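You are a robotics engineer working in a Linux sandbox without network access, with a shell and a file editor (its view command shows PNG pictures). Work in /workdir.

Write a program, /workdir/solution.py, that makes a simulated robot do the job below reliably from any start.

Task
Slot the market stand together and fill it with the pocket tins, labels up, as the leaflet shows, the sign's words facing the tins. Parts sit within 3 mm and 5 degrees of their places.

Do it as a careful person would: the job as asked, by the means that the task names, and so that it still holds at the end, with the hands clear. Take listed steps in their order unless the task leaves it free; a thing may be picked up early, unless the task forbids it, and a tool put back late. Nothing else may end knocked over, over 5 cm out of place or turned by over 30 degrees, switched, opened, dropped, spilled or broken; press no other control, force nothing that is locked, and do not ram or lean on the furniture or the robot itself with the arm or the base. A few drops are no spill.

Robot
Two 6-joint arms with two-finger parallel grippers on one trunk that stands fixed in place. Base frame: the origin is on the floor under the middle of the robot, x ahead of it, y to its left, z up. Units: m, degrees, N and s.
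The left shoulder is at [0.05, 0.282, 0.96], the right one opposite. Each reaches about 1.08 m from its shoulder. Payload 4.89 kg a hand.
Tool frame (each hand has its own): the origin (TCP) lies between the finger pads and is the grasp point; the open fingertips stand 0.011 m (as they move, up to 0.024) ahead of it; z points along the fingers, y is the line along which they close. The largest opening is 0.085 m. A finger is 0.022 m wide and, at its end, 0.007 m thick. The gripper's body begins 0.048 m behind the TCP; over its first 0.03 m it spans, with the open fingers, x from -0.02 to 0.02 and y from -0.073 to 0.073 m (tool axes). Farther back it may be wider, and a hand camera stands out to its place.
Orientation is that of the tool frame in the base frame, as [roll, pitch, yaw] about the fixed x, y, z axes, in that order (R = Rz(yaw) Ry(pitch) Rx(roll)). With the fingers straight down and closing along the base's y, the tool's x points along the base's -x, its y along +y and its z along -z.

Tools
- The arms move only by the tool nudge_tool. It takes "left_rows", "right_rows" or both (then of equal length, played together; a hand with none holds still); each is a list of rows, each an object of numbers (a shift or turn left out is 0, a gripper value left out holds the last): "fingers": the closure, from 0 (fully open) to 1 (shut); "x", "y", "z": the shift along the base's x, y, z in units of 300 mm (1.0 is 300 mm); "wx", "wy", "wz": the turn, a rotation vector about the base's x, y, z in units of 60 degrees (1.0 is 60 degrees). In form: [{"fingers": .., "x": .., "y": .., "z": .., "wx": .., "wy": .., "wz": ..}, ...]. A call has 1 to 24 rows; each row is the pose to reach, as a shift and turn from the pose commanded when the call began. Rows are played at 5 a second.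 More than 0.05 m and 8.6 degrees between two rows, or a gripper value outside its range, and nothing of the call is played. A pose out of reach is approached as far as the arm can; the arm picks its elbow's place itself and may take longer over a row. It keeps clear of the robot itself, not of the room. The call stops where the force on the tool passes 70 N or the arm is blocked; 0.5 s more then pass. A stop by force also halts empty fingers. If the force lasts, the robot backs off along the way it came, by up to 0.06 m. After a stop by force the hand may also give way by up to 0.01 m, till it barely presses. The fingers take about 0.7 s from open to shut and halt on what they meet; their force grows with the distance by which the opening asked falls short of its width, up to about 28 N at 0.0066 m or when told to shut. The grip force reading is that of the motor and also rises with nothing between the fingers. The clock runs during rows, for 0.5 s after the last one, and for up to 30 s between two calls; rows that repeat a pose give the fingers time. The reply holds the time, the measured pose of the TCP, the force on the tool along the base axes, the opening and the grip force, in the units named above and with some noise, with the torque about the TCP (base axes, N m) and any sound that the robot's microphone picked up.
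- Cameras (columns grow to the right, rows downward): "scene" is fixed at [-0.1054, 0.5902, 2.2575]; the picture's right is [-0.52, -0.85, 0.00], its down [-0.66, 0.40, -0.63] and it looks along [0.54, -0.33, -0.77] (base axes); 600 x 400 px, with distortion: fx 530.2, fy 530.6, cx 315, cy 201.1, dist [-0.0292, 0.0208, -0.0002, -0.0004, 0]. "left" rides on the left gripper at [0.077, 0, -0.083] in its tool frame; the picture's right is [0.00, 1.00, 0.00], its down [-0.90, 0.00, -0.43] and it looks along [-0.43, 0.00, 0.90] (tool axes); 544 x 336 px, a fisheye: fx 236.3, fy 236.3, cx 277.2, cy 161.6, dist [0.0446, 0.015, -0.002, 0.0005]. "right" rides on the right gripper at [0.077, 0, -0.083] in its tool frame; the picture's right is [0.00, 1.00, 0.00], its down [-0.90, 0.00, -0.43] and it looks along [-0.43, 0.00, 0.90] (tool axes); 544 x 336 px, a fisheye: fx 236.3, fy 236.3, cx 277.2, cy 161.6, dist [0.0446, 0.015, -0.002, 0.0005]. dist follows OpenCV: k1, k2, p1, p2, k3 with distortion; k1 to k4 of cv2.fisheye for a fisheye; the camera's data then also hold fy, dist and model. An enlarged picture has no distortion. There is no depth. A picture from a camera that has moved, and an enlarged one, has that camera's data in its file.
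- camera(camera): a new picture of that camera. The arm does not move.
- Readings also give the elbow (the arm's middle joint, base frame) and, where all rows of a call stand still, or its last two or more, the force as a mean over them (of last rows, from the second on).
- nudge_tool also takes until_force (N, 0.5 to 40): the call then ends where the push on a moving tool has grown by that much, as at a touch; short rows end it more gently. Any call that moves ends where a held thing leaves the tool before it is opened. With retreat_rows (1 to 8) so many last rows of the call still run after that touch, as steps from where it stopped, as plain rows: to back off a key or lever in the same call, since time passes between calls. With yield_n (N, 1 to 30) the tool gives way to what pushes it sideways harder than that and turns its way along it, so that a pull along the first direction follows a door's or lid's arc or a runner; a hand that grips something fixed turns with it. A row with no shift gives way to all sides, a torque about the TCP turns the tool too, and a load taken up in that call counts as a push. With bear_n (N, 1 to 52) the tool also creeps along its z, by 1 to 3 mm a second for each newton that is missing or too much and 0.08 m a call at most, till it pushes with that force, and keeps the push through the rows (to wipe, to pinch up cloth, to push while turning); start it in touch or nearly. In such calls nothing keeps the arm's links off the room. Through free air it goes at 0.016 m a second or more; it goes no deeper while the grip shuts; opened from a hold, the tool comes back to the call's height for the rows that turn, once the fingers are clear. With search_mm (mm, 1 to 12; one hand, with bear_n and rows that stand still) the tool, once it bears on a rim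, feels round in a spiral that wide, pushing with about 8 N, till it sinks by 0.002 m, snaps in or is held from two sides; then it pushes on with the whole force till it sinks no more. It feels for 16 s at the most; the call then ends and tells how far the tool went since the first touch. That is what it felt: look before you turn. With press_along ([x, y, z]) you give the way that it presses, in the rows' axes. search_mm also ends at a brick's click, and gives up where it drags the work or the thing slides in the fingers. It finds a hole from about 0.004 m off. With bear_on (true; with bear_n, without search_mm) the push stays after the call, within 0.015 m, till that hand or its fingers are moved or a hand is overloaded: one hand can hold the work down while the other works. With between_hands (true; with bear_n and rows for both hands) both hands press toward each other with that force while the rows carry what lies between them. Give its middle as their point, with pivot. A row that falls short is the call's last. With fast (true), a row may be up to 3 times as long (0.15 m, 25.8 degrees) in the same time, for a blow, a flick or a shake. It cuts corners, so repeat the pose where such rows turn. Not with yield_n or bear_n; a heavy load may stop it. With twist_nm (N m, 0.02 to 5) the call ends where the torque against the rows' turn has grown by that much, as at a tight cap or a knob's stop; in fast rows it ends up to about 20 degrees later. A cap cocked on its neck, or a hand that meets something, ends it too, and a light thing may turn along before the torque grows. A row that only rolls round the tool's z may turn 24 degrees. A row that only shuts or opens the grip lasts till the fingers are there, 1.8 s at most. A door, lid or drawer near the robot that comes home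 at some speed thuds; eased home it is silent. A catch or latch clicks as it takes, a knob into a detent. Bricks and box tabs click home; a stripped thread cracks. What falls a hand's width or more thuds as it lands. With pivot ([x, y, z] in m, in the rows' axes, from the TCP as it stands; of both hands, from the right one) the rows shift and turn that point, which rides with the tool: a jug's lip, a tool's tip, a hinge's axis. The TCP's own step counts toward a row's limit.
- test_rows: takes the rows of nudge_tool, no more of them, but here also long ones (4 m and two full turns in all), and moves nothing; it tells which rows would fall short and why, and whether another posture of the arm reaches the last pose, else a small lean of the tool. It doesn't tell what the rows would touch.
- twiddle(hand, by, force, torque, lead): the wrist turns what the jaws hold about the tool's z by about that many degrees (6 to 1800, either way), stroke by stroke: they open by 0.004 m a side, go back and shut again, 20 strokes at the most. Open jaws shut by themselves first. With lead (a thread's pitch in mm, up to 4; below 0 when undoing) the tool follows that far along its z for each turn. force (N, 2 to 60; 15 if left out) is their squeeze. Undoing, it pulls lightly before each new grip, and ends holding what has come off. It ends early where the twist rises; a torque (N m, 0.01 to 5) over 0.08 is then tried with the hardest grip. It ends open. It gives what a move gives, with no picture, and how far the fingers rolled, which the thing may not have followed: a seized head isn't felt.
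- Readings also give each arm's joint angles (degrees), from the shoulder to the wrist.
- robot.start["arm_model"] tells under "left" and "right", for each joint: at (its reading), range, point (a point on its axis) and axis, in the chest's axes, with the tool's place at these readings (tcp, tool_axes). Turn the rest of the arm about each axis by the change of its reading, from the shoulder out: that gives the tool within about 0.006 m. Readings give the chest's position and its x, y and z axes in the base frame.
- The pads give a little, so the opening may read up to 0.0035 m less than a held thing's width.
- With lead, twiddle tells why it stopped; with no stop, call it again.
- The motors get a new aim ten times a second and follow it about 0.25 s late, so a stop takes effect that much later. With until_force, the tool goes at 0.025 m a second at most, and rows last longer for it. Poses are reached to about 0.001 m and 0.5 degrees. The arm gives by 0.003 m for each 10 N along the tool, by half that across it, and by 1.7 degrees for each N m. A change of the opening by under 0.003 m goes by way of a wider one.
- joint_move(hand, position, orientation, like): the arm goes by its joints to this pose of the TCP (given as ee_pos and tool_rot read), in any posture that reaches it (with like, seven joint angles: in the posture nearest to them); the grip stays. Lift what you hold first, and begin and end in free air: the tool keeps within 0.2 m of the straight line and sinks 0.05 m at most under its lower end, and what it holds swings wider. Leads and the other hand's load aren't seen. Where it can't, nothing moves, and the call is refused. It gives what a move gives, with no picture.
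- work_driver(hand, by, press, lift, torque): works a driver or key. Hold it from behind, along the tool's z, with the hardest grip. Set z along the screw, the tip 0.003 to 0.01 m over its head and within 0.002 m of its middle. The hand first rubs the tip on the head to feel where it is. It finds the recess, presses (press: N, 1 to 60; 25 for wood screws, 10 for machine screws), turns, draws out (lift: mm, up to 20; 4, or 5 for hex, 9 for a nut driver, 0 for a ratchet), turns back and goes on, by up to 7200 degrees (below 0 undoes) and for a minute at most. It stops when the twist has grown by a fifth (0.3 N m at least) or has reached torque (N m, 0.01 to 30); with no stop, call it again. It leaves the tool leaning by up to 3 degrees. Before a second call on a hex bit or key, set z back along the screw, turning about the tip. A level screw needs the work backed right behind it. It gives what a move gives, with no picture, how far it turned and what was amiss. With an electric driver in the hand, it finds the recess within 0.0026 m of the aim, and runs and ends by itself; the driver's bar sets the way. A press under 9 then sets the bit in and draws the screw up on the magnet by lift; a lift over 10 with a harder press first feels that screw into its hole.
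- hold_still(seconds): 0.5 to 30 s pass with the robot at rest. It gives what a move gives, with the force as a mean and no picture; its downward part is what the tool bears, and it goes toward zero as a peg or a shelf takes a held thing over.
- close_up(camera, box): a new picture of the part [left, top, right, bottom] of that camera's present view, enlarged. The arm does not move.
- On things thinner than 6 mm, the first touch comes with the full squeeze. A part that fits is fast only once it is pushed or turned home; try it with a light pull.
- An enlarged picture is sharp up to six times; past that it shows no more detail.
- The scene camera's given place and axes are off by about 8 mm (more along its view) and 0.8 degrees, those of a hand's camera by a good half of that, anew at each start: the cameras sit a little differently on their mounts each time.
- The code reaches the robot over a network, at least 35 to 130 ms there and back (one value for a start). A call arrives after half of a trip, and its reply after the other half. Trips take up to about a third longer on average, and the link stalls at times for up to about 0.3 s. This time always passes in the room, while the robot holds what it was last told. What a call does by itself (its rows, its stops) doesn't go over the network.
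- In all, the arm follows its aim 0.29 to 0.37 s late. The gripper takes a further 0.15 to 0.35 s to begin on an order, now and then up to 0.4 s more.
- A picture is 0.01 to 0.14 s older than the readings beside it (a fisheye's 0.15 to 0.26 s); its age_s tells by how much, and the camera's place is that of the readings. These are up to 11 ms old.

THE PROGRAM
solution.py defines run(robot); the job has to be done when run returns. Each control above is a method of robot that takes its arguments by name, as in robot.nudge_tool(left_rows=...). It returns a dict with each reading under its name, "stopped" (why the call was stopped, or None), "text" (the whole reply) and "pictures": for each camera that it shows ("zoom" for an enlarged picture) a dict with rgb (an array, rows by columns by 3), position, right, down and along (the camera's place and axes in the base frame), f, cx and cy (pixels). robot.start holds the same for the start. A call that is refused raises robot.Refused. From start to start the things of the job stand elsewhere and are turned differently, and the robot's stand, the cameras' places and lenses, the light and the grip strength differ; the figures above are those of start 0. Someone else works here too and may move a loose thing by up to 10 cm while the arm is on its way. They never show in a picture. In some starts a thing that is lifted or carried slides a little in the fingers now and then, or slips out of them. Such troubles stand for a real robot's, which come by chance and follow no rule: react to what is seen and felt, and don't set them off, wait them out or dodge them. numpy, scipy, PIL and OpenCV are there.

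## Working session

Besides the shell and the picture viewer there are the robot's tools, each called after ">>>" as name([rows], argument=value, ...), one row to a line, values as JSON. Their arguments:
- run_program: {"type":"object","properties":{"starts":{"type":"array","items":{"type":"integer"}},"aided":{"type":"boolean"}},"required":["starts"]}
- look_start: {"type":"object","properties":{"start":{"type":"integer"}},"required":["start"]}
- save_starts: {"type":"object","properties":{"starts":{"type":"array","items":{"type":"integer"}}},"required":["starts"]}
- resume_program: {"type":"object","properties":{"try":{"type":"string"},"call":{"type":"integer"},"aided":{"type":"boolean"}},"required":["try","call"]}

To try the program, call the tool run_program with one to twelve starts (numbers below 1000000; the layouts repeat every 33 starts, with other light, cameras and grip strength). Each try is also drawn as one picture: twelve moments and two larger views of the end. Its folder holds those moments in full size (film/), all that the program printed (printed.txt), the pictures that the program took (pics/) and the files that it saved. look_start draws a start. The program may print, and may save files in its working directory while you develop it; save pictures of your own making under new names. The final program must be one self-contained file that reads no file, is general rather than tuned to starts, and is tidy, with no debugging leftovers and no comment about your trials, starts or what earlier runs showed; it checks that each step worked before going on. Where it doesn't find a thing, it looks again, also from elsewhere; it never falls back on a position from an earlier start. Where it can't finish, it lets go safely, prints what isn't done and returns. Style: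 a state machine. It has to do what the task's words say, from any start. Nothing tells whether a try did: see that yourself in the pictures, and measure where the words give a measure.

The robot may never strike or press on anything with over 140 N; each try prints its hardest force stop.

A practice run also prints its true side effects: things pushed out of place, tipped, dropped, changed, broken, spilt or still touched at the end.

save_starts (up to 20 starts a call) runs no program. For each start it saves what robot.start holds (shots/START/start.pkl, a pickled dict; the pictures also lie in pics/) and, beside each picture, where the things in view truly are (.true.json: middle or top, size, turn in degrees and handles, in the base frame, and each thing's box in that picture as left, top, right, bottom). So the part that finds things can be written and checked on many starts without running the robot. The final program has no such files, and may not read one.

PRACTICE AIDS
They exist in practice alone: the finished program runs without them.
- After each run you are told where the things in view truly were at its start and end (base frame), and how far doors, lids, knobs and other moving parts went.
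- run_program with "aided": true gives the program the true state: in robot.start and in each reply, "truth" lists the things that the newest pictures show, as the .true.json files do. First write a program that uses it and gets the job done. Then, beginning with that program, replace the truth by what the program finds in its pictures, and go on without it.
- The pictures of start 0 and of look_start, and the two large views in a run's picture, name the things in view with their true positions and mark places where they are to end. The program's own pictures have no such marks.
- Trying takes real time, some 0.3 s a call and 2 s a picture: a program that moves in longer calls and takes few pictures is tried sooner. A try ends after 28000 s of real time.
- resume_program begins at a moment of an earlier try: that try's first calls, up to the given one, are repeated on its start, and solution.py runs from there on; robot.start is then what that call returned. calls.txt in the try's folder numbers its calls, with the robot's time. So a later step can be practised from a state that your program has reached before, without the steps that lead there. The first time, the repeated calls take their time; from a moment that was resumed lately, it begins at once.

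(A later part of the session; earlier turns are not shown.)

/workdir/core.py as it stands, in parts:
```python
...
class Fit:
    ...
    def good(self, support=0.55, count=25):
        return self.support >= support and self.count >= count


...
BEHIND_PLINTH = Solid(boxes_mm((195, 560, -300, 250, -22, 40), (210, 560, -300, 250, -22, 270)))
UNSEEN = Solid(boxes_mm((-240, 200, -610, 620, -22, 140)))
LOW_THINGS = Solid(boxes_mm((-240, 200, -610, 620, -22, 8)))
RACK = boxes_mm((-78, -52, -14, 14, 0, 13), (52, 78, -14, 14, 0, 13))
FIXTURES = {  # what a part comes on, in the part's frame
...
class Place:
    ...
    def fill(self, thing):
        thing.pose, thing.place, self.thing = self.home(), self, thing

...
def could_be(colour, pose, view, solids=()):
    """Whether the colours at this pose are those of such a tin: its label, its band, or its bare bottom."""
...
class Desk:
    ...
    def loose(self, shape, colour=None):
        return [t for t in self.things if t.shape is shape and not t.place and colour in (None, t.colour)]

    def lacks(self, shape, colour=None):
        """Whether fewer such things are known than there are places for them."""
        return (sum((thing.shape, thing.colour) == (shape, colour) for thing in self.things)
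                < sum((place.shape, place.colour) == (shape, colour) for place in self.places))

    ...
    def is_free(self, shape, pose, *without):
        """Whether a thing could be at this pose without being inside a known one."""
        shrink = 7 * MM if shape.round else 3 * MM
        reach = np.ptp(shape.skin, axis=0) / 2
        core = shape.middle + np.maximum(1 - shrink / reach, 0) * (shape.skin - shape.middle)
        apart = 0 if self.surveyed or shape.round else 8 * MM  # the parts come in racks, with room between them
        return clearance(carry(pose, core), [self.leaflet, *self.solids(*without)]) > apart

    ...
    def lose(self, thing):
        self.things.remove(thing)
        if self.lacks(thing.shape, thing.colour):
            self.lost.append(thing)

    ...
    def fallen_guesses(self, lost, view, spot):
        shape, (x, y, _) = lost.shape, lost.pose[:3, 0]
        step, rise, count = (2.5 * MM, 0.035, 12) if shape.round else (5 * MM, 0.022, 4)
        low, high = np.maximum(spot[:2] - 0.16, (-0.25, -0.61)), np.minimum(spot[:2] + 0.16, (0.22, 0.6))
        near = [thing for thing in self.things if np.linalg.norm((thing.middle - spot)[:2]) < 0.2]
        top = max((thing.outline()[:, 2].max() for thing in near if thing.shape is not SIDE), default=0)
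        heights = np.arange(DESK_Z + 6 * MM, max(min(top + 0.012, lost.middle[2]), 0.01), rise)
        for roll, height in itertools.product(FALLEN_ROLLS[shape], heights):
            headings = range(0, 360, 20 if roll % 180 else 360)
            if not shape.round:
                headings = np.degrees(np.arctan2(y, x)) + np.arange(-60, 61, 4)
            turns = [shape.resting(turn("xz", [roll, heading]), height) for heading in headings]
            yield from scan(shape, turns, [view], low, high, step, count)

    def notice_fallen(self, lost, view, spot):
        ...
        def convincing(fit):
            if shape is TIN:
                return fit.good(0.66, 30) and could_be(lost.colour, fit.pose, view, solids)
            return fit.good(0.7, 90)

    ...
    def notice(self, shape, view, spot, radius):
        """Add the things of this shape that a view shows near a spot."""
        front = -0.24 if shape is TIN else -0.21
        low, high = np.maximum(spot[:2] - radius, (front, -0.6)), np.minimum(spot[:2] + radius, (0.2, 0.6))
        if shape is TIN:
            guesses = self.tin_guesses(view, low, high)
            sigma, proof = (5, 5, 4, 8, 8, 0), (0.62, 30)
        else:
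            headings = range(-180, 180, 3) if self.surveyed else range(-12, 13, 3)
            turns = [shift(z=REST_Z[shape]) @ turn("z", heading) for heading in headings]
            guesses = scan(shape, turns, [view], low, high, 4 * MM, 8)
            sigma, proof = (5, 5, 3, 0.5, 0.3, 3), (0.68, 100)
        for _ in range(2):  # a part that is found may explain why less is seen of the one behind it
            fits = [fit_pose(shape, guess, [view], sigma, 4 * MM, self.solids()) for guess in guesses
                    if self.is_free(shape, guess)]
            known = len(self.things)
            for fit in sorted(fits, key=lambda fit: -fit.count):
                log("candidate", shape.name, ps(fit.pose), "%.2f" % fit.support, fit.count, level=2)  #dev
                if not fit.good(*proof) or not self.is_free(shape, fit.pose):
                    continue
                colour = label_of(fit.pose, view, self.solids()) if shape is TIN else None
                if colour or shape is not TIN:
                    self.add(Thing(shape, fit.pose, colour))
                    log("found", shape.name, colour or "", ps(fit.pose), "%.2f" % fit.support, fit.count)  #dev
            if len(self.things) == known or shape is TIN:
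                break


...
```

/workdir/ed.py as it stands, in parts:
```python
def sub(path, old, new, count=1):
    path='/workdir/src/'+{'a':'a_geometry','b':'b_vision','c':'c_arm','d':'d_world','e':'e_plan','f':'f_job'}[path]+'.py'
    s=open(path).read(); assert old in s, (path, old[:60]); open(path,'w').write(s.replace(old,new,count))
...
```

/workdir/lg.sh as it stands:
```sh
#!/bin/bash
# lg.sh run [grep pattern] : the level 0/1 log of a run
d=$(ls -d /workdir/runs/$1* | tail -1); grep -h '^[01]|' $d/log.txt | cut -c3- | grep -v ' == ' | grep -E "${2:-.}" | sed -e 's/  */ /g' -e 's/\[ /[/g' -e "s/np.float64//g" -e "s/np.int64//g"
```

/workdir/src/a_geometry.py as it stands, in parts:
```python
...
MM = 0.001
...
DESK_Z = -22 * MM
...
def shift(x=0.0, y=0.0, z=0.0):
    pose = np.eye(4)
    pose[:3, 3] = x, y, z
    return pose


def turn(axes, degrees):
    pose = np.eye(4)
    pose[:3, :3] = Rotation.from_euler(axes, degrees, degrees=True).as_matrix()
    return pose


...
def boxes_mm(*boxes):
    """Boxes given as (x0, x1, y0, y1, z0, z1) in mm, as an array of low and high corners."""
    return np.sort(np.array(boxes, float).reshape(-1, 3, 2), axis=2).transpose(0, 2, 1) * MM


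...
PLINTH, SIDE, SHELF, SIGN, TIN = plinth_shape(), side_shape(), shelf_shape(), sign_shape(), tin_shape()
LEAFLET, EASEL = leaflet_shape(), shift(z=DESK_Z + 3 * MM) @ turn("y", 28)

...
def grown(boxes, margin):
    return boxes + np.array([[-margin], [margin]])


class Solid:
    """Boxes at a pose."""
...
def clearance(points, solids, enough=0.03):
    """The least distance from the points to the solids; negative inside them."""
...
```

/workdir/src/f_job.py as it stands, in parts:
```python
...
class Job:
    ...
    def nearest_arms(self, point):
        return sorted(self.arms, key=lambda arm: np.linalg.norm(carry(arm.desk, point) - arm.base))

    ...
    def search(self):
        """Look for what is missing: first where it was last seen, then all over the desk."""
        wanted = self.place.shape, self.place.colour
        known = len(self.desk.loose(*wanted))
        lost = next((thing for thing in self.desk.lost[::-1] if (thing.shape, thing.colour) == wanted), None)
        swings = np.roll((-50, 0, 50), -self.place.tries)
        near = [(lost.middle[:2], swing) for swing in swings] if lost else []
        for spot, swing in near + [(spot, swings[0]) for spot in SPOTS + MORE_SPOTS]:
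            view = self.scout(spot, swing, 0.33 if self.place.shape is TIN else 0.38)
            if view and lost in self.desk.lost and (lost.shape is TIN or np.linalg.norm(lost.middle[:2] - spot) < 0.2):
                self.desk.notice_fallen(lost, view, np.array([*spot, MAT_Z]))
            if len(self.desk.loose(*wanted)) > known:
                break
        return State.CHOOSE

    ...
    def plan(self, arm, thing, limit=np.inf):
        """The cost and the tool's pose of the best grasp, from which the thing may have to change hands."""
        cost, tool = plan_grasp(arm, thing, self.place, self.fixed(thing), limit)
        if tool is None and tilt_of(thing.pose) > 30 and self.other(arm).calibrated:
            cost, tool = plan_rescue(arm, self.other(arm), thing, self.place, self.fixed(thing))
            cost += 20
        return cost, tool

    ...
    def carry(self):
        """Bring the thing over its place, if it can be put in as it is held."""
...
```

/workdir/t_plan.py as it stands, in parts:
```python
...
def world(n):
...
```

```bash
cd /workdir && ./lg.sh 035_start364 | tail -60 | cut -c1-170; grep -n "fallen?" runs/035_start364/log.txt | tail -22 | cut -c1-150
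```

```text
104 235s closed 51.9 40.0 [-0.7 1.3 -0.4]
105 237s lifted 51.9 [-0.9 0.1 -1.1]
105 237s carry middle shelf 0.6 [0. 0. 0.] [0. 0. 0.]
108 243s stand ('[-0. 0.4 -0.4] [-0.2 0. -0. ]', '0.91', (254))
108 243s support [-0.2 0.2 -0. ] [-0. 0. 0.1] [83.] 63
108 243s support [-0.2 -0. -0. ] [-0. -0. -0.] [75.] 9
108 243s in hand [-0.1 -0. -0.1] [-0.1 -0.1 0. ] [94.] 160 pad left -0.1
110 250s peck [1.5 1. -0.2] [-0. -0.2 -0. ] [-0.4 -0.8 0.3]
115 256s verify [0.8 1.1 -0. ] [0.2 -0.1 -0. ] [96. 98.] 441
115 256s top shelf cost 17.2 ('left', '[-10.2 247.2 -5. ] [-0.1 0. 5. ]', '[0. 0. 19.1] [-180. 35. -180.]')
117 260s inspect ('[-10. 247.8 -5.5] [-0.1 -0.2 5.1]', (0.94), (250))
119 263s approach [-9.6 247.5 -5.6] [-0.3 -0.1 5.1] [94. 89.] 458 [-0. 0. 19.1] [-180. 35. -180.]
122 269s grasp None [-1.2 -0. 1.3] [0.2 0.2 -0.2] [-0.1 0.9 -0.8]
125 274s closed 52.0 40.6 [-0.2 0.3 0.6]
126 276s lifted 52.0 [-1.2 -0.9 0.2]
126 276s carry top shelf 0.6 [0. 0. 0.] [0. 0. 0.]
129 282s stand None
129 282s support [0. 0. 0.] [0. 0. 0.] [] 0
129 282s support [0. 0. -0.] [-0. 0. 0.] [] 9
129 282s in hand [-0.3 0.2 0.1] [0.1 0. -0.1] [93.] 130 pad left 0.1
131 289s peck [0.3 -0.8 -0.2] [-0.1 -0.2 0.2] [0.6 0.8 0.3]
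136 296s verify [0.5 -1. -0.4] [-0.1 -0.1 0.1] [84. 98.] 417
136 296s calendula tin 1 cost 0.7 ('right', '[-86.2 -313.9 -3.4] [1.2 0.7 0. ]', '[-1.8 -0.5 30.9] [-180. 10. -165.]')
139 303s inspect ('[-83.8 -312.1 -13. ] [-0.3 0.6 -0. ]', (1.0), (55))
141 308s approach [-84. -312.1 -12.8] [-0.5 0.5 -0. ] [100. 100.] 110 [-1.4 -1.4 30.9] [-180. 10. -135.]
144 314s grasp None [-1. 0.6 -0.2] [0. 0.3 -0.3] [0.1 0.7 -0.5]
145 316s closed 39.4 40.8 [-0.2 0.9 2.5]
146 318s lifted 39.4 [-0.4 -0.1 0.2]
146 318s carry calendula tin 1 0.1 [0. 0. 0.] [0. 0. 30.]
148 322s stand ('[-0.9 -0.1 0.3] [0. -0.2 -0.2]', '0.81', (278))
148 322s support [-0.1 -0.2 0. ] [0. 0. 0.] [95.] 122
148 322s in hand [0.7 -0.1 -0.3] [0. -0.6 -0. ] [78.] 42 pad right 0.2
150 330s peck [0.7 0.4 1.1] [0. -0. 0.] [-0.3 0.5 0.1]
153 333s verify [1.3 1.1 -0.1] [-0.1 0.1 30. ] [83.] 40
153 333s calendula tin 2 cost 2.5 ('right', '[75.5 -192.2 -10.6] [0.2 -3.9 -0. ]', '[-1.4 -1.4 30.9] [-180. 10. -135.]')
155 337s inspect ('[76.5 -191.4 -13.9] [-0.1 0.3 -0. ]', (1.0), (55))
157 342s approach [75.6 -191.5 -13.1] [-0.4 0.7 -0. ] [100. 100.] 110 [-1.4 -1.4 30.9] [-180. 10. -135.]
159 346s grasp None [-1. 0.4 0. ] [0.2 -0.2 0. ] [0.6 0.2 0.9]
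160 348s closed 39.5 40.4 [-0.4 -0. 0. ]
161 350s lifted 39.5 [-0.6 -0.5 -0.6]
161 350s carry calendula tin 2 0.0 [0. 0. 0.] [0. 0. 30.]
163 355s stand ('[-0.5 -0. 0.4] [0.1 -0.4 -0.1]', '0.79', (375))
163 355s support [-0.1 -0.4 0. ] [0. 0. -0.1] [95.] 162
163 355s in hand [0.2 0.1 -2.7] [-0. -0.7 0. ] [76.] 41 pad right 0.3
166 363s peck [0.1 1.9 3.3] [-0. -0.2 0. ] [0.1 -0.1 0.8]
169 367s verify [-0.4 1.8 -0.3] [-0.1 -0.1 30. ] [85.] 41
169 367s calendula tin 3 cost 4.0 ('right', '[174.4 -340.2 -21.5] [-2.4 -3.9 0.1]', '[-2.8 -0.7 31.4] [-180. 15. -165.]')
171 372s inspect ('[174.8 -338.7 -23.2] [-0.7 0. -0. ]', (1.0), (56))
173 376s approach [174.8 -338.6 -23.2] [-0.7 0.1 -0. ] [100. 0.] 56 [-3.4 -1.9 31.8] [180. 20. -150.]
202 496s found fallen tin [161.7 -67.6 -4.4] [45.6 0.6 80.6] 0.81 30
202 496s calendula tin 3 cost inf False
232 553s calendula tin 3 cost inf False
262 600s calendula tin 3 cost inf False
292 647s calendula tin 3 cost inf False
322 696s calendula tin 3 cost inf False
352 743s calendula tin 3 cost inf False
382 790s calendula tin 3 cost inf False
412 839s calendula tin 3 cost inf False
442 886s calendula tin 3 cost inf False
473 936s cpu 158 s
1029:2|202 496s fallen? tin [172.1 -90.   -6.5] [43.4  0.8 80.7] 1.00 37
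1031:2|202 496s fallen? tin [171.2 -90.3  -6.2] [44.8  0.5 80.4] 1.00 37
1033:2|202 496s fallen? tin [172.4 -89.2  -6.9] [43.8  0.5 80.6] 1.00 37
1035:2|202 496s fallen? tin [187.6 -81.8   6.7] [135.7  -0.7 -99.3] 1.00 37
1037:2|202 496s fallen? tin [188.  -81.6   5.9] [134.7  -0.6 -99.4] 1.00 37
1039:2|202 496s fallen? tin [187.2 -82.2   7.3] [136.5  -0.8 -99.2] 1.00 37
1041:2|202 496s fallen? tin [187.3 -83.7   6.5] [135.3  -0.6 -99.4] 1.00 37
1043:2|202 496s fallen? tin [187.8 -80.8   6.7] [135.8  -0.7 -99.2] 1.00 37
1045:2|202 496s fallen? tin [186.1 -91.3   6.7] [135.6  -0.7 -99.3] 1.00 37
1047:2|202 496s fallen? tin [186.7 -90.9   5.8] [134.6  -0.6 -99.5] 1.00 37
1049:2|202 496s fallen? tin [185.4 -92.1   7.6] [136.4  -0.8 -99.2] 1.00 37
1051:2|202 496s fallen? tin [185.6 -93.    6.9] [135.5  -0.6 -99.4] 1.00 37
1053:2|202 496s fallen? tin [186.4 -90.3   6.5] [135.7  -0.8 -99.2] 1.00 37
1055:2|202 496s fallen? tin [188.6 -73.3   6.7] [135.2  -0.6 -99.4] 0.95 38
1057:2|202 496s fallen? tin [176.  -69.7  -7.9] [44.8  0.7 80.6] 0.93 37
1059:2|202 496s fallen? tin [176.  -68.6  -7.8] [44.8  0.5 80.6] 0.93 37
1061:2|202 496s fallen? tin [189.2 -71.    6.4] [135.   -0.7 -99.3] 0.90 36
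1063:2|202 496s fallen? tin [173.7 -88.5  -7.6] [34.3  0.3 80.4] 0.61 52
1064:2|202 496s fallen? tin [189.2 -69.5   6.9] [135.7  -0.7 -99.3] 0.88 35
1066:2|202 496s fallen? tin [189.7 -69.6   6.1] [134.9  -0.8 -99.2] 0.88 35
1068:2|202 496s fallen? tin [174.5 -79.3  -5.4] [39.8 -1.1 78.5] 0.82 31
1070:2|202 496s fallen? tin [161.7 -67.6  -4.4] [45.6  0.6 80.6] 0.81 30
```

```bash
cd /workdir && grep -h "tin colours" runs/035_start364/log.txt | tail -22 | cut -c1-120; echo; for d in runs/0[23]*; do grep -B1 -h "found fallen tin" $d/log.txt 2>/dev/null | sed "s|^|$(basename $d) |" ; done | cut -c1-150 | tail -60
```

```text
2|202 496s tin colours [226. 213. 192.] 0.02
2|202 496s tin colours [227. 213. 192.] 0.01
2|202 496s tin colours [227. 214. 192.] -0.01
2|202 496s tin colours [226. 213. 192.] 0.01
2|202 496s tin colours [68. 87. 54.] 0.00
2|202 496s tin colours [68. 86. 54.] 0.02
2|202 496s tin colours [68. 87. 54.] -0.01
2|202 496s tin colours [68. 86. 54.] 0.01
2|202 496s tin colours [68. 87. 54.] -0.00
2|202 496s tin colours [68. 86. 54.] 0.00
2|202 496s tin colours [68. 85. 54.] 0.02
2|202 496s tin colours [67. 86. 54.] -0.01
2|202 496s tin colours [68. 86. 54.] 0.01
2|202 496s tin colours [68. 86. 54.] 0.00
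2|202 496s tin colours [68. 86. 54.] 0.01
2|202 496s tin colours [226. 213. 192.] -0.01
2|202 496s tin colours [226. 213. 192.] -0.01
2|202 496s tin colours [68. 86. 54.] 0.01
2|202 496s tin colours [69. 87. 54.] 0.00
2|202 496s tin colours [69. 87. 54.] 0.01
2|202 496s tin colours [227. 214. 193.] 0.06
2|202 496s tin colours [168. 130.  89.] -0.00

030_start200 2|165 384s tin colours [72. 57. 49.] -0.04
030_start200 1|165 384s found fallen tin [ -10.6 -124.4   22.7] [130.7  -0.4   0.3] 0.95 38
030_start200 --
030_start200 2|177 429s label [-20.9 -54.5  64.6] (np.float64(247.0), np.float64(236.0), np.float64(188.0)) printed 0.12
030_start200 1|177 429s found fallen tin [-20.9 -54.5  64.6] [0.6 1.4 0. ] 0.89 48
030_start200 --
030_start200 2|183 454s label [-20.8 -64.7  64.5] (np.float64(254.0), np.float64(241.0), np.float64(191.0)) printed 0.11
030_start200 1|183 454s found fallen tin [-20.8 -64.7  64.5] [-1.2  1.1 -0. ] 0.83 45
030_start200 --
030_start200 2|189 481s label [-63.   26.7  50.6] (np.float64(255.0), np.float64(255.0), np.float64(214.0)) printed 0.13
030_start200 1|189 481s found fallen tin [-63.   26.7  50.6] [-0.5 -0.  -0. ] 0.67 35
030_start200 --
030_start200 2|194 523s label [-68.4  72.   51.3] (np.float64(219.0), np.float64(177.0), np.float64(124.0)) printed 0.13
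030_start200 1|194 523s found fallen tin [-68.4  72.   51.3] [1.9 0.9 0. ] 1.00 48
030_start200 --
030_start200 2|198 560s label [-81.2  68.3  51.3] (np.float64(255.0), np.float64(224.0), np.float64(166.0)) printed 0.12
030_start200 1|198 560s found fallen tin [-81.2  68.3  51.3] [0.9 1.1 0. ] 0.92 49
030_start200 --
030_start200 2|204 598s tin colours [255. 255. 216.] -0.98
030_start200 1|204 598s found fallen tin [-82.5  52.   60.1] [142.8  -1.  100.9] 0.69 47
030_start201 2|173 386s tin colours [242. 244. 247.] -0.96
030_start201 1|173 386s found fallen tin [ -45.4 -234.7    7.3] [-178.8    0.5    0.1] 0.87 69
030_start202 2|288 652s tin colours [114. 187.  97.] 0.37
030_start202 1|288 652s found fallen tin [  -5.6 -246.4    1.9] [ 89.1   0.1 -92.5] 0.79 71
030_start204 2|169 362s tin colours [255. 250. 249.] -0.98
030_start204 1|169 362s found fallen tin [-140.9 -238.1    6.8] [-175.2   -6.9   -0.1] 1.00 59
030_start204 --
030_start204 2|216 478s tin colours [ 94. 151.  78.] -0.27
030_start204 1|216 478s found fallen tin [  17.4 -278.3   -5. ] [92.  -0.  28.5] 0.80 70
031_start310 2|317 613s label [-22.9  61.9  76.2] (np.float64(191.0), np.float64(153.0), np.float64(101.0)) printed 0.15
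031_start310 1|317 613s found fallen tin [-22.9  61.9  76.2] [ 1.   1.6 -0. ] 0.98 51
031_start310 --
031_start310 2|323 641s tin colours [116.  91.  75.] 0.04
031_start310 1|323 641s found fallen tin [-101.8  -50.3   89.2] [ 93.3   0.6 -90. ] 0.92 34
031_start310 --
031_start310 2|328 673s label [-81.3 -54.6  40.2] (np.float64(246.0), np.float64(211.0), np.float64(147.0)) printed 0.12
031_start310 1|328 673s found fallen tin [-81.3 -54.6  40.2] [ -1.2 -11.    0.2] 0.67 33
031_start310 --
031_start310 2|334 704s label [-82.4 -67.5  50.6] (np.float64(227.0), np.float64(192.0), np.float64(134.0)) printed 0.10
031_start310 1|334 704s found fallen tin [-82.4 -67.5  50.6] [0.8 0.7 0. ] 0.83 44
031_start310 --
031_start310 2|349 780s label [-82.1 -67.6  49.4] (np.float64(255.0), np.float64(226.0), np.float64(158.0)) printed 0.10
031_start310 1|349 780s found fallen tin [-82.1 -67.6  49.4] [ 0.3 -0.2  0.6] 0.85 45
031_start310 --
031_start310 2|360 826s label [-77.5 -56.5  36.4] (np.float64(255.0), np.float64(234.0), np.float64(164.0)) printed 0.10
031_start310 1|360 826s found fallen tin [-77.5 -56.5  36.4] [-1.5  0.9 -0.1] 0.91 48
031_start310 --
031_start310 2|366 862s label [-82.  -69.9  51.5] (np.float64(244.0), np.float64(204.0), np.float64(141.0)) printed 0.10
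031_start310 1|366 862s found fallen tin [-82.  -69.9  51.5] [-0.4  1.4  0.5] 0.87 47
031_start310 --
031_start310 2|379 924s label [-78.2 -56.   37.8] (np.float64(239.0), np.float64(202.0), np.float64(140.0)) printed 0.10
031_start310 1|379 924s found fallen tin [-78.2 -56.   37.8] [-0.3  1.2 -0. ] 0.89 48
035_start364 2|202 496s tin colours [168. 130.  89.] -0.00
035_start364 1|202 496s found fallen tin [161.7 -67.6  -4.4] [45.6  0.6 80.6] 0.81 30
```

```bash
cd /workdir && cat > _e.py <<'E'
from ed import *
sub('a','turn("y", 28)','turn("y", 29)')
sub('d','''UNSEEN = Solid(boxes_mm((-240, 200, -610, 620, -22, 140)))
LOW_THINGS = Solid(boxes_mm((-240, 200, -610, 620, -22, 8)))
''','''UNSEEN = Solid(boxes_mm((-240, 200, -610, 620, -22, 140)))
LOW_THINGS = Solid(boxes_mm((-240, 340, -610, 620, -22, 8)))
''')
sub('d','np.minimum(spot[:2] + 0.16, (0.22, 0.6))','np.minimum(spot[:2] + 0.16, (0.34, 0.6))')
sub('d','''        front = -0.24 if shape is TIN else -0.21
        low, high = np.maximum(spot[:2] - radius, (front, -0.6)), np.minimum(spot[:2] + radius, (0.2, 0.6))
''','''        front, rear = (-0.24, 0.34) if shape is TIN else (-0.21, 0.2)
        low, high = np.maximum(spot[:2] - radius, (front, -0.6)), np.minimum(spot[:2] + radius, (rear, 0.6))
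''')
sub('d','''                return fit.good(0.66, 30) and could_be(''','''                return fit.good(0.66, 40) and could_be(''')
sub('f','''        wanted = self.place.shape, self.place.colour
        known = len(self.desk.loose(*wanted))
''','''        wanted = self.place.shape, self.place.colour
        if not self.desk.lacks(*wanted):  # none can be taken as it is thought to lie, so they are looked at anew
            for thing in self.desk.loose(*wanted):
                self.desk.lose(thing)
        known = len(self.desk.loose(*wanted))
''')
E
python3 _e.py && ./mk.sh && grep -n "State.SEARCH" src/f_job.py && cat > _t.py <<'E'
from t_plan import *
# how near to the leaflet can a tin be taken?
for n,(x,y,h) in ((364%33,(199,8.5,-8.1)),(14,(185,-61,-5)),(5,(189,4.6,0)),(8,(210,27,.7))):
    f,job=world(n); D=job.desk
    D.leaflet=Solid(grown(LEAFLET.boxes,6*MM),shift(x*MM,y*MM)@turn('z',h)@EASEL)
    for p in D.places[:5]:
        t=D.loose(p.shape)[0]; p.fill(t)
    job.place=D.places[5]; tin=D.loose(TIN,'calendula')[0]
    for t in D.loose(TIN):
        if t is not tin: D.things.remove(t)
    print('start',n)
    for X in range(310,100,-30):
        row=''
        for Y in range(-160,-460,-20):
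            tin.pose=shift(X*MM,Y*MM,DESK_Z)
            if not D.is_free(TIN,tin.pose,tin) or clearance(carry(tin.pose,TIN.skin),[D.leaflet])<-6*MM: row+='#'; continue
            row+='.' if any(a.calibrated and job.plan(a,tin,1e3)[1] is not None for a in job.nearest_arms(tin.middle)) else 'X'
        print(X,row,flush=True)
E
timeout 570 python3 _t.py
```

```text
242:        return State.SEARCH if self.thing in self.desk.lost else State.CHOOSE
280:        return State.DRAG if self.place.shape is SHELF else State.SEARCH
296:        return State.SEARCH
start 1
310 #####XXXXXXXXXX
280 ####XX.........
250 ####X..........
220 ####X..........
190 ####...........
160 ###............
130 ...............
start 14
310 ########.......
280 ########.......
250 #######X.......
220 #######........
190 #######........
160 #######........
130 ...............
start 5
310 ####XXXXXXXXXXX
280 ####XXX..XXXXXX
250 ####XX....XXXXX
220 ####X.......XXX
190 ####...........
160 ...............
130 ...............
start 8
310 ###XXXXXXXXXXXX
280 ###XXXXXXXXXXXX
250 ###XXXXXXXXXXXX
220 ###............
190 ...............
160 ...............
130 ...............
```

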